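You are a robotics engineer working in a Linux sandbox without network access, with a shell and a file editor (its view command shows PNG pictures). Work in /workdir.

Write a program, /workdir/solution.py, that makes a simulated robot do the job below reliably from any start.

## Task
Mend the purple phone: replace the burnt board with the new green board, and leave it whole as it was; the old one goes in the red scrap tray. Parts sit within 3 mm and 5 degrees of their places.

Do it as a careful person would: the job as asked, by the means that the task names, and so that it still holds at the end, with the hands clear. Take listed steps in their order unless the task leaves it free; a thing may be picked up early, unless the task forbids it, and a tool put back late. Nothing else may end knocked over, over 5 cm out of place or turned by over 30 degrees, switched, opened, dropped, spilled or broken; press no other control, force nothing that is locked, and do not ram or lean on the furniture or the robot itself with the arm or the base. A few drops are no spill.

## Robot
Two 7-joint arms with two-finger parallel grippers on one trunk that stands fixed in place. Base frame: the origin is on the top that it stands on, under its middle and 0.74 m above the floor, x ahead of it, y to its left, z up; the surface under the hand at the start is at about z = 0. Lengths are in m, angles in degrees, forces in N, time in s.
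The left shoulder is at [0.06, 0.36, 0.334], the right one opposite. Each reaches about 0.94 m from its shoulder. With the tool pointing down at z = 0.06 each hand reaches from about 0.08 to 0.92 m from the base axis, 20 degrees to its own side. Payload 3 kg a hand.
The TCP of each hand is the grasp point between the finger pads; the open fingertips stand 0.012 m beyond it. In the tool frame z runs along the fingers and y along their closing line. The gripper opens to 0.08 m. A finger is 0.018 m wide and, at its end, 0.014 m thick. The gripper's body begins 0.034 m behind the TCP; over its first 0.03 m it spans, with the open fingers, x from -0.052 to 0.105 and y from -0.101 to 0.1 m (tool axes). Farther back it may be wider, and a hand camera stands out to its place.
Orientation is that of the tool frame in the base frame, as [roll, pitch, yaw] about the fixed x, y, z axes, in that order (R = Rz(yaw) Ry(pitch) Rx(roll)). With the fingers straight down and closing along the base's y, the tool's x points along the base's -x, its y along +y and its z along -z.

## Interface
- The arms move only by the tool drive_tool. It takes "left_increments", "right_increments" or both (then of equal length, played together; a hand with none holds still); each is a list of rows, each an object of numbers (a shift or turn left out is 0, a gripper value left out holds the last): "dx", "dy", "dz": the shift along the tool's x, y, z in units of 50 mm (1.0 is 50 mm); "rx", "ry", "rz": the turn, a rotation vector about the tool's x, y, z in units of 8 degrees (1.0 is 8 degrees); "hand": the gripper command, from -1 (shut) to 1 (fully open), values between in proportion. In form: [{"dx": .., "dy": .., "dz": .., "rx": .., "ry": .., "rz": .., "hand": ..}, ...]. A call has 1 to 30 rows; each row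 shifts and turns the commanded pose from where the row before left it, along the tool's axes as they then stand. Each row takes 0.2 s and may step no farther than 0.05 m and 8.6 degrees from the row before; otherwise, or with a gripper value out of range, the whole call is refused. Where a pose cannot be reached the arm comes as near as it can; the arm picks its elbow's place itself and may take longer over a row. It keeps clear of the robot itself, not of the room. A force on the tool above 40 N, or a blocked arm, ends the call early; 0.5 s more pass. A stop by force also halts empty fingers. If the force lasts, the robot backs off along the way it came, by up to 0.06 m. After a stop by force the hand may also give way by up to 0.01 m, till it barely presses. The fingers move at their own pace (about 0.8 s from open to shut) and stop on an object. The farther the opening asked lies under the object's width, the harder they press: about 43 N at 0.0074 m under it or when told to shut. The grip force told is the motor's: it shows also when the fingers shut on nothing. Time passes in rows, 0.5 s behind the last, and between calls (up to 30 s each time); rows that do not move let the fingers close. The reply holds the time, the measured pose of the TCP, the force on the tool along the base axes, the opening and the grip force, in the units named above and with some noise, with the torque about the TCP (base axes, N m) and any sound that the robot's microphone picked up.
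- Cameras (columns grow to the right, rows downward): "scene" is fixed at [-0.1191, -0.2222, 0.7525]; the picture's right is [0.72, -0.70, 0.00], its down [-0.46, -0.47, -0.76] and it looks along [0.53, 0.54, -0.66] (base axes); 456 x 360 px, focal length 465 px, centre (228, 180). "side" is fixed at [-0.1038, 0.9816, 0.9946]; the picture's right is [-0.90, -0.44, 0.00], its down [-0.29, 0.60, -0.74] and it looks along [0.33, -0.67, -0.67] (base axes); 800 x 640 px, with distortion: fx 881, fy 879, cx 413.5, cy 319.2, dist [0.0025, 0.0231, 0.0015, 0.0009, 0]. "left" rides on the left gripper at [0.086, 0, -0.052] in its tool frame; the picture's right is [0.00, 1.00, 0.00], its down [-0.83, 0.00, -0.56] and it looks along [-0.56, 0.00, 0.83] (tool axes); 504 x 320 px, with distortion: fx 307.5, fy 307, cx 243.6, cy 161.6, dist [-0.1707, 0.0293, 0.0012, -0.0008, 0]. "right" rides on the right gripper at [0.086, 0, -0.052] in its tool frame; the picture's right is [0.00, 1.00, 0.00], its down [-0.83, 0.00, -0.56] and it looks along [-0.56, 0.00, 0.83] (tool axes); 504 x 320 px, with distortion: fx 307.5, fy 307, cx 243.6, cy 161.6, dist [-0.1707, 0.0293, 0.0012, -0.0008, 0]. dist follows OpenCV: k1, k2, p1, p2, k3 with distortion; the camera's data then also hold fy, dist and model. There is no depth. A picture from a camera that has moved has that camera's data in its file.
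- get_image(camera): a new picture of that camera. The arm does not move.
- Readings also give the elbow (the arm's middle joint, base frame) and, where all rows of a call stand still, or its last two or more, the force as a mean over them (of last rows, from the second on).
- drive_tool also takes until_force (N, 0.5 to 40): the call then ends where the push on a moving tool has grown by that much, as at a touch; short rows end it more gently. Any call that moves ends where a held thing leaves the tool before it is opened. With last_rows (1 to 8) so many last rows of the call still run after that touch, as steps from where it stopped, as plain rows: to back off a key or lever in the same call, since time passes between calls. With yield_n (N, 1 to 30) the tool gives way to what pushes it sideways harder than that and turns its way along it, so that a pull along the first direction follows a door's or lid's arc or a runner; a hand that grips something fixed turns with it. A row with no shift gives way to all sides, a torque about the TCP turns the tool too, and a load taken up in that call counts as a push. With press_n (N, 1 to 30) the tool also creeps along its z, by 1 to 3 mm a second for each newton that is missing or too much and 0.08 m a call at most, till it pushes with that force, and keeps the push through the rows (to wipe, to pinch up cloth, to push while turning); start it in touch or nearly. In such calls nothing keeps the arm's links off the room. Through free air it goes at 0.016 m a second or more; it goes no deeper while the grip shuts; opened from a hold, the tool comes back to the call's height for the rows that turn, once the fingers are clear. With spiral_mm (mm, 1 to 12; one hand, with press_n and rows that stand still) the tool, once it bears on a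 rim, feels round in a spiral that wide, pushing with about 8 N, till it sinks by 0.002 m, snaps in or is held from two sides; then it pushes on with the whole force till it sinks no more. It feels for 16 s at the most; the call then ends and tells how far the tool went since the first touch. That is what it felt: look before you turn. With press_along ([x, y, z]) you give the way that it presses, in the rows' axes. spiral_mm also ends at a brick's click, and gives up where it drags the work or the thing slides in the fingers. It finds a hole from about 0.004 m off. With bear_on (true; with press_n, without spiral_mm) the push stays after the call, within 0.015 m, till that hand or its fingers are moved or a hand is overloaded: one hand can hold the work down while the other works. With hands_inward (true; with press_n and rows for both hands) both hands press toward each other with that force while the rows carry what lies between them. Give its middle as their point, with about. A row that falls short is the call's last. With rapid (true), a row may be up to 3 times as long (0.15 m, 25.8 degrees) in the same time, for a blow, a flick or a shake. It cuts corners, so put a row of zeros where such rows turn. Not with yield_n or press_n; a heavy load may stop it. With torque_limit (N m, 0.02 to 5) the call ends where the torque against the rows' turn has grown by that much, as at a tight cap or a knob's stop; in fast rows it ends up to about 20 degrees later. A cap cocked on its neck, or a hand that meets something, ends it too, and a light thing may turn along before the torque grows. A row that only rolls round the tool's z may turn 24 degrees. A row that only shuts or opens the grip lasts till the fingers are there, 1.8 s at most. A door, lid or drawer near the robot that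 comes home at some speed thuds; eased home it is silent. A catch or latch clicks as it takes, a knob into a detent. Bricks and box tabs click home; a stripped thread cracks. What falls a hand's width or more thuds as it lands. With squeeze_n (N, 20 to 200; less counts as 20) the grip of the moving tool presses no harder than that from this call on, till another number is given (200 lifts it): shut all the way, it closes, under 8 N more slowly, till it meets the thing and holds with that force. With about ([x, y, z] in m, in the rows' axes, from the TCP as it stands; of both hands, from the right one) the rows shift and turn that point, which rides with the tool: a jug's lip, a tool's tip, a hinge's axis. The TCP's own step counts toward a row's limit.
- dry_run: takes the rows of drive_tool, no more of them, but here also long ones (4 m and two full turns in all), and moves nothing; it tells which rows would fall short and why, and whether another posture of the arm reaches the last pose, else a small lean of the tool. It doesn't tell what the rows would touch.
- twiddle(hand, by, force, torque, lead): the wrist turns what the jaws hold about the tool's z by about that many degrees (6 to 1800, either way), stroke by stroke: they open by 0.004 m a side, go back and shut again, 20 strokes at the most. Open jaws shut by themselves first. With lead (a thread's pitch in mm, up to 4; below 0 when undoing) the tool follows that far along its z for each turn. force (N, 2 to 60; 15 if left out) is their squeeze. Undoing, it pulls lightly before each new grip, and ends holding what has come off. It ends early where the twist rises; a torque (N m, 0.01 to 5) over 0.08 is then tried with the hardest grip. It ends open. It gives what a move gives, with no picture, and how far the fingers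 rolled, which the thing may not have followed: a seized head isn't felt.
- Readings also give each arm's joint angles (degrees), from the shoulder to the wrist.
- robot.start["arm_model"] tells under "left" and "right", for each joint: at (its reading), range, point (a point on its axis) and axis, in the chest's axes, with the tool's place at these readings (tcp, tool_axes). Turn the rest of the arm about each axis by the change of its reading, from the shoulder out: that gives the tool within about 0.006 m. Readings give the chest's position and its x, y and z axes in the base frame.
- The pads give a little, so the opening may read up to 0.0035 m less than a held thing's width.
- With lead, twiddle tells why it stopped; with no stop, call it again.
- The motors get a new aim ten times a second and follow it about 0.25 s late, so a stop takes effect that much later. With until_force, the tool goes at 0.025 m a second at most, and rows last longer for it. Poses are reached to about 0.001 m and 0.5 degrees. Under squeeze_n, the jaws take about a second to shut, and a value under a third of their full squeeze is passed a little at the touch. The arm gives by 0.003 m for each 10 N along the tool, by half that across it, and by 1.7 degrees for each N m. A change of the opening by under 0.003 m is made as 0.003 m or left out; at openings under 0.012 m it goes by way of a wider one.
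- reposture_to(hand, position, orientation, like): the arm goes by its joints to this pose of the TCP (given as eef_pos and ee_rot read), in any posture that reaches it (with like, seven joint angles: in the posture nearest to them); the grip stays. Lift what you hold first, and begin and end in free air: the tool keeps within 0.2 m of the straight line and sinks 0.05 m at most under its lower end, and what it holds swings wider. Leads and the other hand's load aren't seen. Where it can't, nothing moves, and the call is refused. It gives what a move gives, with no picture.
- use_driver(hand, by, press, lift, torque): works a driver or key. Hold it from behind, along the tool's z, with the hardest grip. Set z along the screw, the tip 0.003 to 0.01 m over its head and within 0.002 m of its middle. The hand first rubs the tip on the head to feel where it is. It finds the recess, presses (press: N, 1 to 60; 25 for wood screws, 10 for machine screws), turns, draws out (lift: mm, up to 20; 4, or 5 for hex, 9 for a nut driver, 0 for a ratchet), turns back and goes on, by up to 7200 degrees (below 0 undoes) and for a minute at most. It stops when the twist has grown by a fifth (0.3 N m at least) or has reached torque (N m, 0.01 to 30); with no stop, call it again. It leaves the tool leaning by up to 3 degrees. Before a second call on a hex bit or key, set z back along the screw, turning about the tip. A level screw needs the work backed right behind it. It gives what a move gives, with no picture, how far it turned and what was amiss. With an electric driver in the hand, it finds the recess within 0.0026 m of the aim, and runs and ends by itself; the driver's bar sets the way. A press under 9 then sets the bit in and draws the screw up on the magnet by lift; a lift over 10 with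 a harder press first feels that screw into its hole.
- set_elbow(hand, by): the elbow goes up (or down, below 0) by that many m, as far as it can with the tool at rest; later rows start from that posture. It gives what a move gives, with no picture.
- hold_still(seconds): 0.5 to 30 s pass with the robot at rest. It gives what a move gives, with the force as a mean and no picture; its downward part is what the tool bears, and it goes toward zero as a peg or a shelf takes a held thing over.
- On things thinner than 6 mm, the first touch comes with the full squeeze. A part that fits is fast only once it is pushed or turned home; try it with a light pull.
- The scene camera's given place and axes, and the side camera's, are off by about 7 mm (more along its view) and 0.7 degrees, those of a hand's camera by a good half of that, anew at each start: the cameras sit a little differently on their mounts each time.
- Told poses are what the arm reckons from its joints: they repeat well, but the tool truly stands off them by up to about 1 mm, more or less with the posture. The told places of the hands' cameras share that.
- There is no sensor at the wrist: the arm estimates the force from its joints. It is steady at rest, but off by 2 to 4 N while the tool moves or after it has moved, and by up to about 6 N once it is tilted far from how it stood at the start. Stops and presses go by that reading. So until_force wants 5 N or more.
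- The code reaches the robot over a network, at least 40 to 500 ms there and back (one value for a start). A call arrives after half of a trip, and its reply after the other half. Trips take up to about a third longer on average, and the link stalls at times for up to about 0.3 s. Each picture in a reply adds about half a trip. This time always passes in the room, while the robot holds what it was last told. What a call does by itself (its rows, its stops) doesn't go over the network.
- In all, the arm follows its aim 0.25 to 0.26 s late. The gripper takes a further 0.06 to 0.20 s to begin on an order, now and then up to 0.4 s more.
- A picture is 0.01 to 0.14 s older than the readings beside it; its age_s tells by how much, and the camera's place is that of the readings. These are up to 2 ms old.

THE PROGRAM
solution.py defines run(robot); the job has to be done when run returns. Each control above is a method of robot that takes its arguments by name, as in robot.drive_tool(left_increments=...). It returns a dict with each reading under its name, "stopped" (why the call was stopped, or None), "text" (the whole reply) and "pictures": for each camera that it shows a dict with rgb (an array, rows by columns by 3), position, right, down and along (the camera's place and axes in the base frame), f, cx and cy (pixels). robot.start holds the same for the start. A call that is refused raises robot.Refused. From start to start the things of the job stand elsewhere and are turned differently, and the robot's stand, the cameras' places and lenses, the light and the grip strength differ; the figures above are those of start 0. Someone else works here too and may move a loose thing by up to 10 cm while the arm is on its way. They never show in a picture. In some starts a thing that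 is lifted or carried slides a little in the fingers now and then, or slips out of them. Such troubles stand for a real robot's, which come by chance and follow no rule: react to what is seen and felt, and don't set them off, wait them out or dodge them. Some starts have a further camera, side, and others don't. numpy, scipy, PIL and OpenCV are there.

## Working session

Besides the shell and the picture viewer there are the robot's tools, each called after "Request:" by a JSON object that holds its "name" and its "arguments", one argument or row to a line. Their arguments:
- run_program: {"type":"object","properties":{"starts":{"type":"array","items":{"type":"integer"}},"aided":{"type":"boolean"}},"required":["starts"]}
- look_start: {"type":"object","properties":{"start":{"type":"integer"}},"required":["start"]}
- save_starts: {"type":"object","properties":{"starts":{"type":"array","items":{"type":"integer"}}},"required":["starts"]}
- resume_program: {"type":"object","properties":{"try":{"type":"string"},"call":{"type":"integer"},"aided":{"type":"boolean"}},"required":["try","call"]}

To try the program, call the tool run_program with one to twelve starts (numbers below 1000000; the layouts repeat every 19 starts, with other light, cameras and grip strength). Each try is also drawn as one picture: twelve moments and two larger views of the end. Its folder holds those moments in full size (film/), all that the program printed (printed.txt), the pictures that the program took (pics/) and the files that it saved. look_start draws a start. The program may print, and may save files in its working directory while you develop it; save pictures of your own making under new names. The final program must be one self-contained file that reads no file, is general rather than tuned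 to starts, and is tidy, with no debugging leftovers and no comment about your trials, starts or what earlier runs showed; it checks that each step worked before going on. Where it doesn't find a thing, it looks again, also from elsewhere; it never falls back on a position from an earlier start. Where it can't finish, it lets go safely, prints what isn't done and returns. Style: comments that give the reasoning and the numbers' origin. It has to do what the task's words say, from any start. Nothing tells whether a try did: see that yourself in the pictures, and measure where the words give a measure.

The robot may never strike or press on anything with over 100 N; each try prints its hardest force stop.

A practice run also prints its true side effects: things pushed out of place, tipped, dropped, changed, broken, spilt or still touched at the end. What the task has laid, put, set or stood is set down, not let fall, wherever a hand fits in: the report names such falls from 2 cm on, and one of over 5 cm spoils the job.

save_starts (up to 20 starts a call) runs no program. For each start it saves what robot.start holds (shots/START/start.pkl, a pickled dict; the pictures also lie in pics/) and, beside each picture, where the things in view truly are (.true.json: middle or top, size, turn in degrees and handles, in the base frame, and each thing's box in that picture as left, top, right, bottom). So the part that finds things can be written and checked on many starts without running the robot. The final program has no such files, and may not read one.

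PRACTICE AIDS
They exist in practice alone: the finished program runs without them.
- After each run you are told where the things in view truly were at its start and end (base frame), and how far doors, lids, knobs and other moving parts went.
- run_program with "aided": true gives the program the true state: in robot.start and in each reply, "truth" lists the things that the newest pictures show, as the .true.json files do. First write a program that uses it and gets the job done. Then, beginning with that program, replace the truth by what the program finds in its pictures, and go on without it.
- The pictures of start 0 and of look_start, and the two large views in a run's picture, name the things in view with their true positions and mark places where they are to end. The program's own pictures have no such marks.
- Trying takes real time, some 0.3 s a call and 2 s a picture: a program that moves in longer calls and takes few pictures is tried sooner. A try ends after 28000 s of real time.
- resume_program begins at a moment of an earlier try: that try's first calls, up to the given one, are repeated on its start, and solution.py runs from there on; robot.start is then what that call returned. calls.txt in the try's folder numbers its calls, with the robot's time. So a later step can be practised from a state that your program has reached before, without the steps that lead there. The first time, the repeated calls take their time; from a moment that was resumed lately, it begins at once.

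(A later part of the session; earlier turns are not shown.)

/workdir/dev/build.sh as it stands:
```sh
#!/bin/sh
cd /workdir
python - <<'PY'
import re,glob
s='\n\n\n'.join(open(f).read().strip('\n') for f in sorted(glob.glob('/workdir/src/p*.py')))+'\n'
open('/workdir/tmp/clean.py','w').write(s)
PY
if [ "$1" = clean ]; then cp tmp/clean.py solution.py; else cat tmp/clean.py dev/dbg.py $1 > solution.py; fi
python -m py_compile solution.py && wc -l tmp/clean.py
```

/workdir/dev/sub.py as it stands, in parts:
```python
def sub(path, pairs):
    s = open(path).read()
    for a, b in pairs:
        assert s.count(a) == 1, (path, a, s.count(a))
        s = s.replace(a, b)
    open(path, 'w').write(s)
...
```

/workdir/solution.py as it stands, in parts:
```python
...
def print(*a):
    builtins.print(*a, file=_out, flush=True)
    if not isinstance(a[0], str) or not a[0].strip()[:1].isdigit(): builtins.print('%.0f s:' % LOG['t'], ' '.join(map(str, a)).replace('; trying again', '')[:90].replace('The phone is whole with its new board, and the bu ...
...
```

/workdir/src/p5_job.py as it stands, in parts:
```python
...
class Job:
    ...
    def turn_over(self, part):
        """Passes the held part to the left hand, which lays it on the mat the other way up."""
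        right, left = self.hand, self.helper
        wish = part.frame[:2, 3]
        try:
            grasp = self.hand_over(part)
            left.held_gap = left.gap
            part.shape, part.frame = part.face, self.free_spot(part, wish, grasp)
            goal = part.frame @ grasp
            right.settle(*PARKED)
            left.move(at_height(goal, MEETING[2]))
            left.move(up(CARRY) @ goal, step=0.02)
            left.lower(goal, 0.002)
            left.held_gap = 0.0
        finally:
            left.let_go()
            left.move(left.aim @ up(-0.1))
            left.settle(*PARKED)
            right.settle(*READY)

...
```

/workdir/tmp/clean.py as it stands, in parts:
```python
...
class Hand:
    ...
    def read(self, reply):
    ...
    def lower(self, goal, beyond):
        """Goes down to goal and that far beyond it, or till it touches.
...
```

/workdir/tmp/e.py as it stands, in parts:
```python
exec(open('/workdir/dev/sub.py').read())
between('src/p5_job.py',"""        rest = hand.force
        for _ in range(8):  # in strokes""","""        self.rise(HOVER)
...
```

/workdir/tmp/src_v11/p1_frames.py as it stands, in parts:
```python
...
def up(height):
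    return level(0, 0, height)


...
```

```bash
cd /workdir; grep -n -A22 "FLIP burnt" runs/083_start481/log.txt | cut -c1-200; for s in 479 480 481 482; do echo == $s; grep "left gap" runs/083_start$s/log.txt | awk '{printf "%s ", $4}'; echo; done
```

```text
63: 164.9 FLIP burnt board
64- 164.9 TURN_OVER burnt board
65- 170.2     left gap 45.9 grip 0.2 [330.0 660.0 360.0 yaw -0.2 tilt 0.1] [ 1.1 -0.1 -0.1]
66- 176.8   #31 turn_over/hand_over see burnt board 0.75 [380.4 2.4 190.1 yaw -49.0 tilt 89.8] d [ 0.8  0.1 -0.8 -0.   0.2 -0.1] T ([0.386, -0.003, 0.189], -14.0, 90)
67- 180.3     left gap 45.9 grip 0.0 [381.1 299.8 340.3 yaw -44.9 tilt 0.3] [-1.   3.3  0.1]
68- 184.0     left gap 45.9 grip 0.1 [388.6 106.1 190.2 yaw -89.9 tilt 89.7] [0.1 1.3 1.2]
69- 185.3     left gap 45.9 grip 0.0 [387.9 25.5 190.7 yaw -90.0 tilt 89.7] [-0.2  1.5 -0.2]
70- 187.3     left gap 45.9 grip 0.0 [387.3 6.1 190.5 yaw -89.9 tilt 89.8] [-0.6  2.  -0.1]
71- 189.0     left gap 30.7 grip 18.4 [386.5 6.3 190.7 yaw -90.1 tilt 89.8] [-2.7  1.5  0. ]
72- 203.0     left gap 30.7 grip 18.4 [264.0 166.9 189.7 yaw -32.3 tilt 0.2] [ 0.2  0.1 -0.8]
73- 205.2     left gap 30.7 grip 17.9 [264.9 165.9 54.4 yaw -32.5 tilt 0.4] [0.1 1.2 1.1]
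74- 207.3     left gap 30.7 grip 17.9 [263.6 166.4 18.4 yaw -32.5 tilt 0.1] [-0.5  0.2  2. ]
75- 209.9     left gap 30.7 grip 18.7 [263.5 165.7 12.3 yaw -32.5 tilt 0.1] [-1.5  0.3  0.4]
76-LIMIT ['shift', 'turn_over']
77- 209.9     stop: stopped in row 11 (left hand): the force on the tool passed its limit at 41 N (the reading [263.5 165.7 12.3 yaw -32.5 tilt 0.1] F [-1.5  0.3  0.4] gap 0.0307
78- 211.0     left gap 38.5 grip 0.1 [263.6 165.7 12.4 yaw -32.5 tilt 0.1] [-1.5  0.1  0.2]
79- 212.7     left gap 38.5 grip 0.0 [263.7 166.4 112.1 yaw -32.5 tilt 0.2] [-0.8  0.  -0.6]
80- 214.9     left gap 38.5 grip 0.1 [263.5 165.8 341.0 yaw -32.5 tilt 0.1] [-0.9  0.  -0.8]
81- 216.6     left gap 38.5 grip 0.0 [380.7 166.7 339.2 yaw -0.0 tilt 0.4] [-1.9  0.7 -0.3]
82-burnt board: flipped, yaw 58; trying again
83- 226.0 HUNT burnt board
84- 232.6   #32 hunt/search see phone -0.79 [324.3 48.2 0.4 yaw 0.5 tilt 0.0] d  T ([0.328, 0.049, 0.019], 1.0, 0)
85- 232.6   #32 hunt/search see scrap tray -0.46 [380.1 206.3 0.6 yaw 0.8 tilt 0.0] d  T ([0.38, 0.205, 0.01], 0.0, 0)
== 479
46.1 46.1 46.1 46.1 46.1 30.6 30.6 30.6 30.6 30.6 38.5 38.5 38.5 38.5 38.5 38.5 46.4 46.4 46.4 46.4 46.4 31.0 30.6 30.6 30.6 30.6 38.9 38.9 38.9 38.9 38.9 38.9 38.9 38.9 38.9 38.9 46.8 46.8 46.8 46.8 46.8 30.6 30.6 30.2 30.2 30.2 38.5 38.5 38.5 38.5 
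== 480
46.1 46.1 46.1 46.1 46.1 30.6 30.6 30.6 30.6 30.6 38.5 38.5 38.5 38.5 38.5 38.5 46.4 46.4 46.4 46.4 46.4 30.6 30.6 30.6 30.6 30.6 38.5 38.5 38.5 38.5 38.5 38.5 38.5 38.5 38.5 38.5 46.4 46.4 46.4 46.4 46.4 30.6 30.6 30.6 30.6 30.6 38.9 38.9 38.9 38.9 
== 481
45.9 45.9 45.9 45.9 45.9 30.7 30.7 30.7 30.7 30.7 38.5 38.5 38.5 38.5 38.5 38.5 46.6 46.6 46.6 46.6 46.6 30.7 30.7 30.7 30.7 30.7 38.9 38.9 38.9 38.9 38.9 38.9 38.9 38.9 38.9 38.9 46.6 46.6 46.6 46.6 46.6 30.7 30.7 30.7 30.7 30.7 38.5 38.5 38.5 38.5 
== 482
46.0 46.0 46.0 46.0 46.0 30.7 30.7 30.7 30.7 30.7 38.6 38.6 38.6 38.6 38.6 38.6 38.6 38.6 38.6 38.6 46.6 46.6 46.6 46.6 46.6 30.7 30.7 30.7 30.7 30.7 38.6 38.6 38.6 38.6 38.6 38.6 46.6 46.6 46.6 46.6 46.6 30.7 30.7 30.7 30.7 30.7 38.4 38.6 38.6 38.6 
```

```bash
cd /workdir; python - <<'E'
exec(open('dev/sub.py').read())
sub('src/p5_job.py',[
("""            left.lower(goal, 0.002)
""","""            left.lower(up(0.0045) @ goal, 0)  # its fingertips stay 1.5 mm over the mat
""")])
E
sed -i "s/WHICH = (.*)$/WHICH = ('battery', 'speaker', 'new board')/" dev/flip.py; dev/build.sh dev/flip.py; cat src/p1_frames.py src/p2_shapes.py
```

```text
1636 tmp/clean.py
"""Mend the purple phone: swap its burnt port board for the new green one.

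The right hand takes off the cover, the aerial, the battery and the speaker and lays them on the
mat, puts the burnt board in the scrap tray, and then snaps in the new board and the four parts in
reverse order. Everything is found with the right hand's camera, by fitting the things' edges.
A part that slips is sought and taken up again; the left hand helps if it has to be turned over.

Frames are 4 x 4 matrices in m. Drawings of things are in mm. Angles are in degrees.
"""
import itertools
import re
from functools import partial

import cv2
import numpy as np
from numpy.linalg import inv, norm
from scipy.spatial.transform import Rotation

MM = 0.001


class Trouble(Exception):
    """A step did not work. It may be tried again after a new look."""


class Stuck(Exception):
    """The job cannot be finished."""


# ---------------------------------------------------------------------------------------- frames

def pose(shift=(0, 0, 0), spin=(0, 0, 0)):
    frame = np.eye(4)
    frame[:3, :3] = Rotation.from_rotvec(spin, degrees=True).as_matrix()
    frame[:3, 3] = shift
    return frame


def level(x, y, z=0.0, yaw=0.0):
    return pose((x, y, z), (0, 0, yaw))


def up(height):
    return level(0, 0, height)


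def down(x, y, z, yaw=0.0, lean=0.0):
    """The tool pointing down. A lean above 0 turns its camera toward straight down."""
    return level(x, y, z, yaw) @ pose(spin=(0, 180 + lean, 0))


def nudge(change):
    """A frame from three shifts in mm and three turns in degrees."""
    return pose(np.asarray(change[:3]) * MM, change[3:])


def at_height(frame, z):
    return up(z - frame[2, 3]) @ frame


def apply(frame, points):
    return points @ frame[:3, :3].T + frame[:3, 3]


def spin_of(frame):
    return Rotation.from_matrix(frame[:3, :3]).as_rotvec(degrees=True)


def yaw_of(frame):
    """Taken from the y axis, which a thing shares with the tool that holds it."""
    return np.degrees(np.arctan2(-frame[0, 1], frame[1, 1]))


def tilt_of(frame):
    return np.degrees(np.arccos(min(abs(frame[2, 2]), 1.0)))


def wrap(angle):
    return (angle + 180) % 360 - 180


def close_to(a, b, distance, angle):
    return norm(a[:3, 3] - b[:3, 3]) < distance and norm(spin_of(inv(a) @ b)) < angle


# -------------------------------------------------------------------------------------- drawings

# Typical colours in the hand camera. Only differences between them are used, so the light's
# brightness and cast hardly matter.
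COLOURS = dict(blue=(25, 110, 150), black=(20, 20, 20), dark=(50, 50, 55), grey=(100, 100, 105),
               silver=(160, 160, 160), white=(190, 190, 190), purple=(80, 40, 120),
               gold=(150, 110, 35), green=(30, 105, 50), brown=(70, 45, 25), red=(150, 30, 25))


class Shape:
    """A thing drawn from above: coloured patches to find it by, and edge points to measure it by.

    Edges run anticlockwise round their inside. Each point has a tangent, the step in colour from
    inside to outside (none for an outline, which may stand before anything), and a drop: where a
    side wall faces the camera, the outline is the wall's foot, that much lower.
    """

    def __init__(self, top=0.0, slack=1, fair=0.6, turn=180):
        self.top = top * MM  # the height at which the patches are sought
        self.slack = slack  # the pixels by which an edge may miss and still agree
        self.fair = fair  # the share of edges that must agree where the thing is expected
        self.turn = turn  # how far it is sought turned either way: 90 if both ends look alike
        self.patches = []
        self.edges = np.zeros((0, 10))
        self.blocks = []  # what the fingers must keep off; a part is gripped by its first block
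        self.underside = None  # for a part, the drawing of it lying upside down
        self.narrow_side = None  # and of it standing on edge, if it is thick enough to do so

    def block(self, x0, x1, y0, y1, top):
        self.blocks.append(np.multiply((x0, x1, y0, y1, top), MM))

    def patch(self, x0, x1, y0, y1, colour):
        self.patches.append((x0 * MM, x1 * MM, y0 * MM, y1 * MM, COLOURS[colour]))

    def point(self, place, tangent, colours, drop=0.0):
        step = np.zeros(3)
        if colours:
            inside, outside = colours.split()
            step = np.subtract(COLOURS[outside], COLOURS[inside])
            step = step / norm(step)
        row = np.r_[np.multiply(place, MM), tangent, step, drop * MM]
        self.edges = np.vstack([self.edges, row])

    def line(self, a, b, count, colours=None, drop=0.0):
        run = np.subtract(b, a)
        for share in (np.arange(count) + 0.5) / count:
            self.point(a + share * run, run / norm(run), colours, drop)

    def box(self, x0, x1, y0, y1, z, sides, colours=None, drop=0.0, corner=1.0):
        """sides gives the number of points on the near, left, far and right side."""
        ends = (((x0, y1 - corner), (x0, y0 + corner)), ((x1 - corner, y1), (x0 + corner, y1)),
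                ((x1, y0 + corner), (x1, y1 - corner)), ((x0 + corner, y0), (x1 - corner, y0)))
        for (a, b), count in zip(ends, sides):
            self.line((*a, z), (*b, z), count, colours, drop)

    def arc(self, x, y, radius, z, angles, colours):
        for a in np.radians(angles):
            self.point((x + radius * np.cos(a), y + radius * np.sin(a), z),
                       (-np.sin(a), np.cos(a), 0), colours)

    def bounds(self):
        """x0, x1, y0, y1 of the whole thing, in m."""
        sides = np.array([patch[:4] for patch in self.patches])
        return sides[:, 0].min(), sides[:, 1].max(), sides[:, 2].min(), sides[:, 3].max()


# All dimensions below were measured in close pictures of the calibrated hand camera. A drawing's
# x runs along the phone toward its lens, its y to the left and its z up from the thing's underside.

def draw_fingers(gap):
    """In the tool frame: the pads' tips, and the seams between the pads and their white backs."""
    shape, half = Shape(), gap / 2 / MM
    shape.line((9, half + 7.5, 9.5), (9, half + 2, 9.5), 5, "black silver")
    shape.line((9, -half - 2, 9.5), (9, -half - 7.5, 9.5), 5, "black silver")
    shape.line((9, half + 9.15, -2), (9, half + 9.15, 8), 8, "black white")
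    shape.line((9, -half - 9.15, 8), (9, -half - 9.15, -2), 8, "black white")
    return shape


def draw_holder():
    """The holder's base and near jaw, which stay in view while the hand works on the phone.

    The base's near edge is left out: its glossy wall mirrors the mat.
    """
    shape = Shape(top=14, slack=1.5, turn=90)  # the jaw's edges are rounded
    shape.patch(-85, 85, -60, 60, "dark")
    shape.patch(-75, -63, -24, 24, "silver")
    shape.patch(63, 75, -24, 24, "silver")
    shape.box(-85, 85, -59.7, 59.7, 13.85, (0, 24, 0, 24), "dark blue", drop=13, corner=6)
    shape.box(-74.2, -63.8, -23.65, 23.65, 29.55, (16, 5, 16, 5), "silver dark")
    shape.block(-85, 85, -60, 60, 14)
    shape.block(-75, 93, -24, 24, 30)  # the jaws and their screw
    shape.block(-63, 63, -28, 28, 31)  # the open phone
    shape.block(26, 63, -26, 26, 38)  # its main board and lens
    return shape


def draw_rest():
    """The block on which the new board is laid out, in that board's frame lowered to the mat."""
    shape = Shape()
    shape.block(-21, 31, -32, 32, 13)
    return shape


def draw_tray():
    shape = Shape(top=16, slack=2, fair=0.5, turn=90)  # rounded, and partly behind a held board
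    shape.patch(-42.5, 42.5, -55, 55, "red")
    shape.box(-42.3, 42.3, -54.8, 54.8, 19.3, (16, 12, 16, 12), "red blue", drop=16, corner=12)
    shape.block(-43, 43, -55, 55, 4)
    for side in (1, -1):
        shape.block(41 * side - 2, 41 * side + 2, -55, 55, 20)
        shape.block(-43, 43, 53 * side - 2, 53 * side + 2, 20)
    return shape


def draw_plain(x0, x1, y1, top, colour, floor=None):
    """A part's other sides are plain oblongs. floor is the height of a hollow one's long edges."""
    shape = Shape(top=top, slack=1.5, turn=90)  # its edges are rounded
    shape.block(x0, x1, -y1, y1, top)
    shape.patch(x0, x1, -y1, y1, colour)
    shape.box(x0, x1, -y1, y1, floor or top, (16, 0, 16, 0), corner=4)
    shape.box(x0, x1, -y1, y1, top, (0, 12, 0, 12), corner=(x1 - x0) / 10)
    return shape


def draw_cover():
    """Its ends mirror their surroundings, so the lens and the grille stand in for them."""
    shape = Shape(top=10.2, fair=0.75)  # its long sides alone would agree by 0.62
    shape.block(-63, 63, -29, 29, 10.2)
    shape.patch(-63, 63, -29, 29, "purple")
    shape.patch(42, 56, -2.5, 23.5, "black")
    shape.box(-63, 63, -29, 29, 9.15, (0, 30, 0, 30), drop=7.7, corner=9)
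    shape.box(41.8, 56.05, -2.45, 23.4, 10.25, (6, 4, 6, 4), "black purple", corner=2.5)
    for hole in range(-4, 5):
        shape.arc(-52.1, 2.53 * hole, 0.58, 10.25, (0, 90, 180, 270), "black purple")
    shape.underside = draw_plain(-62.2, 62.2, 28.2, 9.2, "purple")  # its rim
    return shape


def draw_phone():
    """The whole phone in its holder, where the cover's underside lies 30 mm up."""
    shape, cover = draw_holder(), draw_cover()
    cover.edges[:, 2] += 30 * MM
    shape.top, shape.slack, shape.turn = 30 * MM, 1, 180
    shape.patches += cover.patches
    shape.edges = np.vstack([shape.edges, cover.edges])
    return shape


def draw_aerial():
    shape = Shape(top=7.5)
    shape.block(-11, 11, -26.5, 26.5, 7.5)
    shape.patch(-11, 11, -26.5, 26.5, "black")
    shape.box(-10.5, 11, -26.3, 26.3, 7.5, (12, 0, 12, 0), drop=1, corner=3)
    for x, y0, y1, count in ((3.6, 11, 22, 6), (-3.15, 4.3, 10, 4), (4.8, -22, -5.6, 9)):
        shape.patch(x - 0.8, x + 0.8, y0, y1, "gold")
        shape.box(x - 0.8, x + 0.8, y0, y1, 7.5, (count, 0, count, 0), "gold dark")
    for y, x0, x1, count in ((22.2, -6.5, 3.4, 6), (10.45, -2.6, 3.6, 3), (-22.1, -6.5, 4.6, 6)):
        shape.patch(x0, x1, y - 0.8, y + 0.8, "gold")
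        shape.box(x0, x1, y - 0.8, y + 0.8, 7.5, (0, count, 0, count), "gold dark")
    shape.underside = draw_plain(-11, 11, 26.5, 7.5, "black", floor=1.2)  # it is a bridge
    return shape


def draw_battery():
    shape = Shape(top=6.2)
    shape.block(-30.3, 30.8, -22, 22, 6.2)
    shape.patch(-30.3, 25.4, -22, 22, "silver")
    shape.patch(25.4, 30.8, -22, 22, "gold")
    shape.patch(-25, -18, -13, 13, "grey")
    shape.box(-30.25, 25.4, -21.9, 21.9, 6.2, (0, 18, 0, 18), "silver dark")
    shape.box(-30.25, 25.4, -21.9, 21.9, 6.2, (14, 0, 0, 0), drop=5.2)
    shape.line((-30.25, 21, 6.2), (-30.25, -21, 6.2), 14, "silver dark")
    shape.line((25.4, 21, 6.2), (25.4, -21, 6.2), 12, "gold silver")
    shape.line((30.85, -21, 6.2), (30.85, 21, 6.2), 8, drop=5.2)
    shape.line((-17.9, -12, 6.2), (-17.9, 12, 6.2), 12, "dark white")  # the bar code's edge
    shape.underside = draw_plain(-30.3, 30.8, 22, 6.2, "silver")
    return shape


def draw_speaker():
    shape = Shape(top=5.3, turn=90)
    shape.block(-4.6, 4.5, -24, 24, 5.3)
    shape.patch(-4.6, 4.5, -24, 24, "silver")
    shape.patch(-3.2, 3, -9, 9, "dark")
    shape.box(-4.65, 4.45, -24, 24, 5.3, (14, 0, 14, 0), drop=4.4)
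    shape.box(-3.23, 3.03, -6.6, 6.6, 5.3, (8, 0, 8, 0), "dark silver", corner=0)
    for side in (1, -1):
        shape.arc(-0.1, 6.6 * side, 3.13, 5.3, side * np.arange(30, 151, 30), "dark silver")
        shape.arc(-0.1, 18.4 * side, 1.8, 5.3, np.arange(0, 360, 45), "dark silver")
    shape.underside = draw_plain(-4.6, 4.5, 24, 5.3, "silver")
    shape.narrow_side = draw_plain(-2.65, 2.65, 24, 9.1, "silver")
    return shape


def draw_board(plate, blocks, port):
    """Both boards have one outline and differ in colour. The origin lies between the blocks."""
    shape = Shape(top=3)
    shape.block(-6, 2.3, -23, 23, 5.7)  # its two blocks as one
    shape.block(-7, 22.8, -23, 23, 1.25)
    shape.block(-8.5, -1.3, -4.2, 4.2, 4.25)  # the port
    shape.patch(-7, 12.3, -23, 23, plate)
    shape.patch(12.3, 22.8, -7, 7, "gold")
    shape.patch(-8.5, -1.3, -4.2, 4.2, port)
    shape.box(12.3, 22.8, -7, 7, 1, (0, 4, 6, 4))  # the flat cable
    shape.line((12.3, 6, 1.2), (12.3, -6, 1.2), 6, "gold " + plate)
    shape.line((18.7, 4.5, 1.1), (18.7, -4.5, 1.1), 5, "white dark")  # its bright pad
    shape.box(-8.5, -1.25, -4.2, 4.2, 4.25, (0, 3, 4, 3), port + " " + plate, drop=1.5)
    for y0, y1, inner in ((13, 23, (0, 0, 5, 5)), (-23, -13, (0, 5, 5, 0))):
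        shape.patch(-6, 2.3, y0, y1, blocks)
        shape.box(-5.5, 2.3, y0, y1, 5.7, inner, blocks + " " + plate)
    for y0, y1 in ((7, 23), (-23, -7)):
        shape.box(-7.1, 12.3, y0, y1, 1.25, (5, 0, 5, 0), drop=0.85)

    under = shape.underside = Shape(top=5.7)  # it then rests on its blocks
    under.block(-7, 12.3, -23, 23, 5.7)
    under.block(-8.5, 22.8, -7, 7, 5.7)
    under.patch(-7, 12.3, -23, 23, plate)
    under.patch(12.3, 22.8, -7, 7, "gold")
    under.box(-7.1, 12.3, -23, 23, 5.7, (16, 8, 16, 8))
    under.box(12.3, 22.8, -7, 7, 5.7, (0, 6, 8, 6), "gold blue")
    return shape
```

```bash
cd /workdir; cat src/p3_vision.py
```

```text
# ---------------------------------------------------------------------------------------- vision

def camera_frame(picture):
    axes = np.column_stack([picture["right"], picture["down"], picture["along"]])
    return pose(picture["position"], Rotation.from_matrix(axes).as_rotvec(degrees=True))


class View:
    """A picture of the hand camera, with the tool's frame and opening at that moment."""

    def __init__(self, picture, tool, gap, mount):
        self.rgb = picture["rgb"].astype(np.float32)
        self.lens, self.tool, self.gap = picture, tool, gap
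        self.set_mount(mount)

    def set_mount(self, mount):
        self.camera = self.tool @ mount
        self.into_camera = inv(self.camera)

    def project(self, points):
        lens, ray = self.lens, apply(self.into_camera, points)
        depth = np.maximum(ray[..., 2], 0.001)
        x, y = ray[..., 0] / depth, ray[..., 1] / depth
        k1, k2, p1, p2, k3 = lens.get("dist", np.zeros(5))
        r2 = np.minimum(x * x + y * y, 2.0)  # the lens formula folds back far outside the picture
        gain = 1 + r2 * (k1 + r2 * (k2 + r2 * k3))
        u = x * gain + 2 * p1 * x * y + p2 * (r2 + 2 * x * x)
        v = y * gain + 2 * p2 * x * y + p1 * (r2 + 2 * y * y)
        fx, fy = lens["f"], lens.get("fy", lens["f"])
        return np.stack([fx * u + lens["cx"], fy * v + lens["cy"]], -1)

    def shows(self, points, behind_fingers=False):
        """Which points lie in the picture and, unless that is allowed, not behind a finger."""
        pixels = self.project(points)
        seen = ((pixels > 3) & (pixels < np.subtract(self.rgb.shape[1::-1], 4))).all(-1)
        if not behind_fingers:
            into_tool = inv(self.tool)
            eye = apply(into_tool, self.camera[:3, 3])
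            ray = apply(into_tool, points) - eye
            for x in (0.009, 0.0, -0.009):  # a finger's front, middle and back
                share = (x - eye[0]) / np.minimum(ray[..., 0], -1e-6)
                y = np.abs(eye[1] + share * ray[..., 1]) - self.gap / 2
                z = eye[2] + share * ray[..., 2]
                thick = np.where(z < -0.004, 0.04, 0.015)  # it widens above its pad
                seen &= ~((share < 1.02) & (z < 0.013) & (y > -0.0008) & (y < thick))
        return seen

    def colours(self, points):
        pixels = self.project(points).astype(np.float32)
        return cv2.remap(self.rgb, pixels[..., 0], pixels[..., 1], cv2.INTER_LINEAR)


class Match:
    """The picture's edges that lie within reach pixels of a shape's points, sought across them."""

    def __init__(self, view, shape, frame, reach):
        place, tangent, step, drop = np.split(shape.edges, (3, 6, 9), axis=1)
        eye = apply(inv(frame), view.camera[:3, 3])
        wall_shows = ((eye - place) * np.cross(tangent, (0, 0, 1))).sum(1, keepdims=True) > 0
        self.points = place - wall_shows * drop * (0, 0, 1)
        pixels = view.project(apply(frame, self.points))
        along = view.project(apply(frame, self.points + 0.1 * MM * tangent)) - pixels
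        along /= norm(along, axis=1, keepdims=True) + 1e-12
        self.across = np.c_[-along[:, 1], along[:, 0]]

        # Colour profiles in half pixels, each a mean over 4 px along the edge against the grain.
        offsets = np.arange(-reach - 1.5, reach + 1.6, 0.5)
        grid = (pixels[:, None, None] + offsets[:, None, None] * self.across[:, None, None]
                + np.arange(-1.5, 2)[:, None] * along[:, None, None])
        grid = grid.reshape(len(place), -1, 2).astype(np.float32)
        profile = cv2.remap(view.rgb, grid[..., 0], grid[..., 1], cv2.INTER_CUBIC,
                            borderMode=cv2.BORDER_REPLICATE).reshape(len(place), -1, 4, 3).mean(2)
        slope = (profile[:, 4:] + profile[:, 3:-1] - profile[:, 1:-3] - profile[:, :-4]) / 2
        slope = np.where(step.any(1, keepdims=True), (slope * step[:, None]).sum(2),
                         norm(slope, axis=2))

        # The strongest peak, nearer ones preferred, placed finely by a parabola.
        before, peak, after, offsets = slope[:, :-2], slope[:, 1:-1], slope[:, 2:], offsets[3:-3]
        peak = np.where((peak >= before) & (peak > after), peak, 0)
        index = (peak * np.exp(-0.5 * (offsets / (0.8 * reach)) ** 2)).argmax(1)
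        before, peak, after = (a[np.arange(len(place)), index] for a in (before, peak, after))
        fine = 0.25 * (before - after) / np.minimum(before - 2 * peak + after, -1e-6)
        miss = offsets[index] + np.clip(fine, -0.25, 0.25)
        self.found = pixels + miss[:, None] * self.across

        # The grain gives steps of up to about 4 grey levels. A shape without patches is the
        # fingers' own, which they cannot hide.
        self.seen = view.shows(apply(frame, self.points), behind_fingers=not shape.patches)
        self.weight = self.seen * np.clip((peak - 4) / 15, 0, 1)
        self.agrees = self.seen & (peak > 7) & (np.abs(miss) < shape.slack)

    def errors(self, view, frame):
        pixels = view.project(apply(frame, self.points))
        return ((pixels - self.found) * self.across).sum(1) * self.weight


def agreement(sights):
    """The share of the visible edge points that have an edge within a pixel.

    Half of all points are counted at least, so that a thing mostly out of view can't score high.
    """
    matches = [Match(view, shape, frame, 2 * shape.slack) for view, shape, frame in sights]
    seen = np.concatenate([match.seen for match in matches])
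    return sum(match.agrees.sum() for match in matches) / max(seen.sum(), len(seen) / 2)


def adjust(sights_for, spread, reaches):
    """Finds the numbers that lay drawings on pictures; returns them and the agreement.

    sights_for(numbers) lists (view, shape, frame), and spread is how far each number may be
    expected to lie from 0. The reach narrows from round to round, and so does the error beyond
    which a point counts less (robust Gauss-Newton).
    """
    spread = np.asarray(spread, float)
    unit = np.eye(len(spread))
    scaled = np.zeros(len(spread))
    for reach in reaches:
        matches = [Match(*sight, reach) for sight in sights_for(scaled * spread)]

        def errors(trial):
            return np.concatenate([match.errors(view, frame) for match, (view, _, frame)
                                   in zip(matches, sights_for(trial * spread))])

        error = errors(scaled)
        slopes = np.column_stack([(errors(scaled + 0.001 * e) - error) / 0.001 for e in unit])
        for _ in range(5):
            weighted = slopes.T / (1 + (error / (0.2 * reach)) ** 2)
            change = np.linalg.solve(weighted @ slopes + unit, weighted @ error + scaled)
            scaled, error = scaled - change, error - slopes @ change
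    return scaled * spread, agreement(sights_for(scaled * spread))


# How far a thing may be from where it is thought to be: shifts in mm, turns in degrees.
LYING = (4, 4, 0.3, 0.05, 0.05, 4)
HELD = (3, 0.5, 1, 0.3, 0.4, 0.7)
ASKEW = (4, 4, 4, 10, 10, 6)
WIDE = (10, 7, 5, 3, 2, 2)  # the reaches for a fit that starts from a rough guess
SURE, GOOD, FAIR = 0.8, 0.75, 0.66  # agreements that wrong fits hardly ever, seldom, at times reach


def refine(views, shape, frame, spread, reaches=(7, 5, 3, 2, 2)):
    """The shape's frame as the pictures show it, starting from a near guess, and its agreement."""
    change, score = adjust(lambda change: [(view, shape, frame @ nudge(change)) for view in views],
                           spread, reaches)
    return frame @ nudge(change), score


def score_of(fit):
    return fit[1]


def track(view, shape, frame, spread):
    """As refine, but it also starts from up to 6 mm along x, where few edges give it a hold."""
    best = refine([view], shape, frame, spread)
    for shift in (-3, 3, -6, 6):
        if best[1] < SURE:
            fit = refine([view], shape, frame @ level(shift * MM, 0), spread)
            if fit[1] > best[1] + 0.05:  # a smaller gain may be chance
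                best = fit
    return best


def hue_heavy(colours):
    """Colours with most of their brightness taken out, as shadows and glare change it most."""
    return colours - 0.6 * np.mean(colours, -1, keepdims=True)


def templates_of(shape, xs, ys):
    """The shape painted on that grid over each likely ground, and the cells that it covers."""
    cell = xs[1] - xs[0]
    grounds = [COLOURS[ground] for ground in ("blue", "red", "grey")  # mat, tray, anything else
               if COLOURS[ground] != shape.patches[0][4]]  # red on red would match anything
    templates = np.tile(np.float32(grounds)[:, None, None], (1, len(xs), len(ys), 1))
    covered = np.zeros((len(xs), len(ys)), np.uint8)
    for x0, x1, y0, y1, colour in shape.patches:
        share = np.outer(np.clip(np.minimum(xs - x0, x1 - xs) / cell + 0.5, 0, 1),
                         np.clip(np.minimum(ys - y0, y1 - ys) / cell + 0.5, 0, 1))
        templates += share[..., None] * (colour - templates)
        covered |= share > 0.7
    return [hue_heavy(cv2.GaussianBlur(template, (0, 0), 0.6)) for template in templates], covered


def guesses(view, shape, around, radius, alone=False):
    """Level frames near the frame around where the view, seen from above, looks like the shape.

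    Three cells of ground round it are compared too, or the shape alone, for it may lie across
    several things.
    """
    x0, x1, y0, y1 = shape.bounds()
    cell = max(x1 - x0, y1 - y0) / 32
    xs, ys = (np.arange(a - 3 * cell, b + 3.5 * cell, cell) for a, b in ((x0, x1), (y0, y1)))
    templates, covered = templates_of(shape, xs, ys)
    templates, mask = (templates[:1], covered) if alone else (templates, None)
    steps = int(radius / cell)
    wide_x, wide_y = (axis[0] + cell * np.arange(-steps, len(axis) + steps) for axis in (xs, ys))
    plane = np.stack(np.broadcast_arrays(wide_x[:, None], wide_y, shape.top), -1)
    found = []
    for yaw in np.arange(-shape.turn, shape.turn, 10):
        turned = level(*around[:3, 3], yaw_of(around) + yaw)
        points = apply(turned, plane)
        seen, plan = view.shows(points), view.colours(points)
        if not seen.any():
            continue
        plan[~seen] = plan[seen].mean(0)
        plan = hue_heavy(cv2.GaussianBlur(plan, (0, 0), 0.6))
        likeness = np.max([cv2.matchTemplate(plan, template, cv2.TM_CCOEFF_NORMED, mask=mask)
                           for template in templates], 0)
        likeness[~(np.abs(likeness) <= 1)] = 0  # with a mask, it is undefined on plain ground
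        likeness *= seen[len(xs) // 2:, len(ys) // 2:][:2 * steps + 1, :2 * steps + 1]
        for _ in range(2):  # the best two places, as a neighbour may look more alike
            row, column = np.unravel_index(likeness.argmax(), likeness.shape)
            found.append((likeness[row, column],
                          turned @ level((row - steps) * cell, (column - steps) * cell)))
            likeness[max(row - 8, 0):row + 9, max(column - 8, 0):column + 9] = 0
    best = []
    for _, frame in sorted(found, key=lambda entry: -entry[0]):
        if len(best) < 8 and not any(close_to(frame, other, 8 * cell, 25) for other in best):
            best.append(frame)
    return best


def level_fits(views, shape, around, radius):
    """Fits of the shape lying level, in any turn, within radius of around and at its height."""
    return [refine(views, shape, start, LYING, WIDE)
            for view in views for start in guesses(view, shape, around, radius)]


def free_fits(views, shape, arounds, radius):
    """Fits of a shape that may also lean on something. Its height and tilt take two views."""
    leans = [pose(spin=(x, y, 0)) for x, y in ((0, 0), (20, 0), (-20, 0), (0, 20), (0, -20))]
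    fits = []
    for view in views:
        starts = [start for around, alone in itertools.product(arounds, (False, True))
                  for start in guesses(view, shape, around, radius, alone)]
        fits += [refine(views, shape, start, LYING, WIDE) for start in starts]
        rough = [refine([view], shape, start @ lean, ASKEW, WIDE)
                 for start, lean in itertools.product(starts, leans)]
        best = sorted(rough, key=score_of)[-15:]
        for (frame, _), farther in itertools.product(best, (0, -0.06, 0.06)):  # 10 mm on its ray
            frame = pose(farther * (frame - view.camera)[:3, 3]) @ frame
            frame, score = refine(views, shape, frame, ASKEW, WIDE + (2, 2))
            if tilt_of(frame) < 4:  # so little tilt is rather the views' own error
                frame, _ = refine(views, shape, level(*frame[:3, 3], yaw_of(frame)), LYING)
            fits.append((frame, score - 0.05))  # a freer fit always agrees a little better
    return fits


def marks_show(views, face, frame):
    """Whether a quarter of the edges inside a part's outline agree; a plain side has none."""
    x0, x1, y0, y1, _ = face.underside.patches[0]
    x, y = face.edges[:, :2].T
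    inside = (x0 + MM < x) & (x < x1 - MM) & (y0 + MM < y) & (y < y1 - MM)
    matches = [Match(view, face, frame, 2) for view in views]
    return sum(4 * m.agrees[inside].sum() - m.seen[inside].sum() for m in matches) > 0


def fallen_fits(views, face, arounds, radius):
    """A part's face and its plain sides, each with its fits.

    Much else has a plain outline, the part's own face too. So a plain side has to lie where no
    face shows, and it counts as a good fit only if 0.93 of it agrees. With less than 0.9 it also
    has to lie level, as a rim or wall fits it fairly at some slant.
    """
    faces = [(frame, score) for frame, score in free_fits(views, face, arounds, radius)
             if score >= FAIR and marks_show(views, face, frame)]
    yield face, faces
    for side in filter(None, (face.underside, face.narrow_side)):
        yield side, [(frame, score - 0.93 + GOOD)
                     for frame, score in free_fits(views, side, arounds, radius)
                     if tilt_of(frame) < (45 if score > 0.9 else 4)
                     and not any(close_to(frame, other, 0.012, 181) for other, _ in faces)]


def tint(colours):
    """How far colours are from grey, and which way, whatever their brightness."""
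    brightness = np.mean(colours, -1, keepdims=True)
    return (colours - brightness) / (brightness + 10)


def has_hue(colours, colour):
    """Gloss may wash a colour out to a fifth of its tint, so a little less than that is enough."""
    full = tint(np.array(colour))
    return tint(colours) @ full > 0.15 * (full @ full)


def colour_fits(view, shape, frame):
    """A coloured thing must show its hue on a good third of it. That tells the boards apart."""
    x0, x1, y0, y1, colour = shape.patches[0]
    xs, ys = np.linspace(x0, x1, 12)[1:-1], np.linspace(y0, y1, 12)[1:-1]
    points = apply(frame, np.stack(np.broadcast_arrays(xs[:, None], ys, shape.top), -1))
    seen = view.shows(points)
    grey = np.ptp(colour) < 10
    return seen.any() and (grey or has_hue(view.colours(points)[seen], colour).mean() > 0.35)


def mount_from_fingers(views, told):
    """The camera's place on the hand, roughly, from where it sees the fingers.

    It may sit 15 mm off its told place, most along its view. A fit only closes in from about 3 mm
    across the view and 8 mm along it, so there are many starts, the likeliest first. Both fingers
    have to agree, as one alone fits from many places.
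    """
    fingers = [draw_fingers(view.gap) for view in views]
    fits = []
    for steps in sorted(itertools.product(range(-4, 5), range(-3, 4), range(-3, 4)), key=norm):
        start = told @ pose(np.multiply(steps, (4, 4, 7)) * MM)

        def sights(change):
            for view in views:
                view.set_mount(start @ nudge(change))
            return [(view, shape, view.tool) for view, shape in zip(views, fingers)]

        change, _ = adjust(sights, (5, 5, 10, 0.1, 0.1, 0.4), (20, 14, 10, 6, 4, 2))
        score = np.mean([Match(*sight, 2).agrees for sight in sights(change)])
        fits.append((start @ nudge(change), score))
        if score > 0.97:
            break
    return max(fits, key=score_of)[0]


def mount_from_phone(views, mount, phone, frame):
    """The camera's place on the hand and the phone's frame, finely, and their agreement.

    The fingers fix the camera's place, and the level phone fixes its turn. The phone may shift
    from view to view, as the tool truly stands up to 1 mm off each told pose.
    """
    fingers = [draw_fingers(view.gap) for view in views]

    def sights(numbers):
        found = []
        for view, shape, shift in zip(views, fingers, numbers[7:].reshape(-1, 3)):
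            view.set_mount(mount @ nudge(numbers[:6]))
            found.append((view, shape, view.tool))
            found.append((view, phone, frame @ level(*shift * MM, numbers[6])))
        return found

    spread = (3, 3, 3, 0.6, 0.6, 0.6, 2) + (3, 3, 3) * len(views)
    numbers, score = adjust(sights, spread, WIDE + (2,))
    shift = numbers[7:].reshape(-1, 3).mean(0)
    return mount @ nudge(numbers[:6]), frame @ level(*shift * MM, numbers[6]), score
```

Request:
{"name": "run_program", "arguments": {
  "starts": [483,484,485],
  "aided": true
}}

```text
start 483: the program ran to its end; ended at 1068 s after 566 calls; force stops 0; side effects: none; picture: runs/084_start483/film.png
truly, at the start (base frame, m): new green board middle [0.248, 0.197, 0.016], turned -56.0 degrees; purple back cover middle [0.325, 0.05, 0.035], turned -90.0 degrees; scrap top [0.38, 0.205, 0.004], turned -90.0 degrees; leaflet middle [0.583, -0.022, 0.133], turned -84.0 degrees; clamped phone middle [0.329, 0.05, 0.019], turned -90.0 degrees; red scrap tray middle [0.38, 0.205, 0.01], turned -90.0 degrees; green battery cell middle [0.362, -0.355, 0.013], turned -90.0 degrees; green battery cell middle [0.324, -0.355, 0.013], turned -90.0 degrees; white cell rest middle [0.305, -0.355, 0.003], turned -90.0 degrees; green battery cell middle [0.286, -0.355, 0.013], turned -90.0 degrees; green battery cell middle [0.248, -0.355, 0.013], turned -90.0 degrees; port board rest middle [0.246, 0.196, 0.007], turned -56.0 degrees
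truly, at the end (base frame, m): new green board middle [0.281, 0.05, 0.034], turned -90.0 degrees; purple back cover middle [0.325, 0.05, 0.035], turned -90.0 degrees; burnt board middle [0.381, 0.206, 0.007], turned -90.0 degrees; scrap top [0.38, 0.206, 0.004], turned -90.0 degrees; clamped phone middle [0.329, 0.05, 0.019], turned -90.0 degrees; port board rest middle [0.246, 0.196, 0.007], turned -56.0 degrees; red scrap tray middle [0.38, 0.206, 0.01], turned -90.0 degrees; leaflet middle [0.583, -0.022, 0.133], turned -84.0 degrees; green battery cell middle [0.324, -0.355, 0.013], turned -90.0 degrees; green battery cell middle [0.286, -0.355, 0.013], turned -90.0 degrees; green battery cell middle [0.362, -0.355, 0.013], turned -90.0 degrees; white cell rest middle [0.305, -0.355, 0.003], turned -90.0 degrees; green battery cell middle [0.248, -0.355, 0.013], turned -90.0 degrees
198 s: battery: flipped, yaw -9
447 s: speaker: flipped, yaw 1
726 s: new board: flipped, yaw 35
1062 s: OK

start 484: the program ran to its end; ended at 895 s after 582 calls; force stops 0; side effects: none; picture: runs/084_start484/film.png
truly, at the start (base frame, m): new green board middle [0.258, 0.213, 0.016], turned -67.0 degrees; purple back cover middle [0.325, 0.05, 0.035], turned -90.0 degrees; scrap top [0.38, 0.205, 0.004], turned -90.0 degrees; leaflet middle [0.581, 0.109, 0.133], turned -88.0 degrees; red scrap tray middle [0.38, 0.205, 0.01], turned -90.0 degrees; clamped phone middle [0.329, 0.05, 0.019], turned -90.0 degrees; green battery cell middle [0.362, -0.355, 0.013], turned -90.0 degrees; port board rest middle [0.256, 0.212, 0.007], turned -67.0 degrees; green battery cell middle [0.324, -0.355, 0.013], turned -90.0 degrees; leaflet middle [0.619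, -0.53, 0.133], turned -90.0 degrees
truly, at the end (base frame, m): new green board middle [0.281, 0.049, 0.034], turned -90.0 degrees; purple back cover middle [0.325, 0.05, 0.035], turned -90.0 degrees; burnt board middle [0.38, 0.207, 0.007], turned -90.0 degrees; scrap top [0.38, 0.206, 0.004], turned -90.0 degrees; clamped phone middle [0.329, 0.05, 0.019], turned -90.0 degrees; red scrap tray middle [0.38, 0.206, 0.01], turned -90.0 degrees; port board rest middle [0.256, 0.212, 0.007], turned -67.0 degrees; leaflet middle [0.581, 0.109, 0.133], turned -88.0 degrees; green battery cell middle [0.324, -0.355, 0.013], turned -90.0 degrees; green battery cell middle [0.362, -0.355, 0.013], turned -90.0 degrees; green battery cell middle [0.286, -0.355, 0.013], turned -90.0 degrees
164 s: battery: flipped, yaw 57
379 s: speaker: flipped, yaw -46
635 s: new board: flipped, yaw 24
890 s: OK

start 485: the program ran to its end; ended at 1009 s after 625 calls; force stops 0; side effects: none; picture: runs/084_start485/film.png
truly, at the start (base frame, m): new green board middle [0.223, 0.186, 0.016], turned -122.0 degrees; purple back cover middle [0.325, 0.05, 0.035], turned -90.0 degrees; scrap top [0.38, 0.205, 0.004], turned -90.0 degrees; leaflet middle [0.578, -0.042, 0.133], turned -80.0 degrees; red scrap tray middle [0.38, 0.205, 0.01], turned -90.0 degrees; port board rest middle [0.221, 0.187, 0.007], turned -122.0 degrees; clamped phone middle [0.329, 0.05, 0.019], turned -90.0 degrees
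truly, at the end (base frame, m): new green board middle [0.28, 0.049, 0.034], turned -90.0 degrees; purple back cover middle [0.324, 0.049, 0.035], turned -90.0 degrees; burnt board middle [0.38, 0.205, 0.007], turned -90.0 degrees; scrap top [0.38, 0.205, 0.004], turned -90.0 degrees; clamped phone middle [0.328, 0.049, 0.019], turned -90.0 degrees; red scrap tray middle [0.38, 0.205, 0.01], turned -90.0 degrees; port board rest middle [0.221, 0.187, 0.007], turned -122.0 degrees; leaflet middle [0.578, -0.042, 0.133], turned -80.0 degrees; green battery cell middle [0.324, -0.355, 0.013], turned -90.0 degrees; green battery cell middle [0.362, -0.355, 0.013], turned -90.0 degrees; green battery cell middle [0.286, -0.355, 0.013], turned -90.0 degrees; white cell rest middle [0.305, -0.355, 0.003], turned -90.0 degrees
184 s: battery: flipped, yaw -26
408 s: speaker: flipped, yaw -51
692 s: new board: flipped, yaw -33
1004 s: OK
```

```bash
cd /workdir; rm -rf tmp/src_v12; cp -r src tmp/src_v12; dev/build.sh clean; awk 'length>100' solution.py; grep -n -i -E "truth|debug|pickle|open\(|tug|start [0-9]|trial[s ]|run [0-9]|TODO|earlier" solution.py; python -m pyflakes solution.py 2>&1 | head; python - <<'E'
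import ast,re
s=open('/workdir/solution.py').read()
t=ast.parse(s)
names=[n.name for n in ast.walk(t) if isinstance(n,(ast.FunctionDef,ast.ClassDef))]
names+=[x.id for n in t.body if isinstance(n,ast.Assign) for tg in n.targets for x in ast.walk(tg) if isinstance(x,ast.Name)]
print([n for n in names if len(re.findall(r'\b'+n+r'\b',s))<2])
E
grep -n "print(" solution.py; md5sum solution.py
```

```text
1636 tmp/clean.py
431:                                   in zip(matches, sights_for(trial * spread))])
python3.13: No module named pyflakes
[]
1508:        print(f"{part.name}: it has to be gripped anew")
1593:                print(f"{part.name}: {trouble}; trying again")
1629:        print(f"Stopped: {reason}. Not done: {'; '.join(name for name, _ in steps)}.")
1631:        print("The phone is whole with its new board, and the burnt one is in the scrap tray.")
1636:        print(f"The hand could not be taken away: {reason}.")
c00371d0d462b167ae0f3ed8200e723f  solution.py
```

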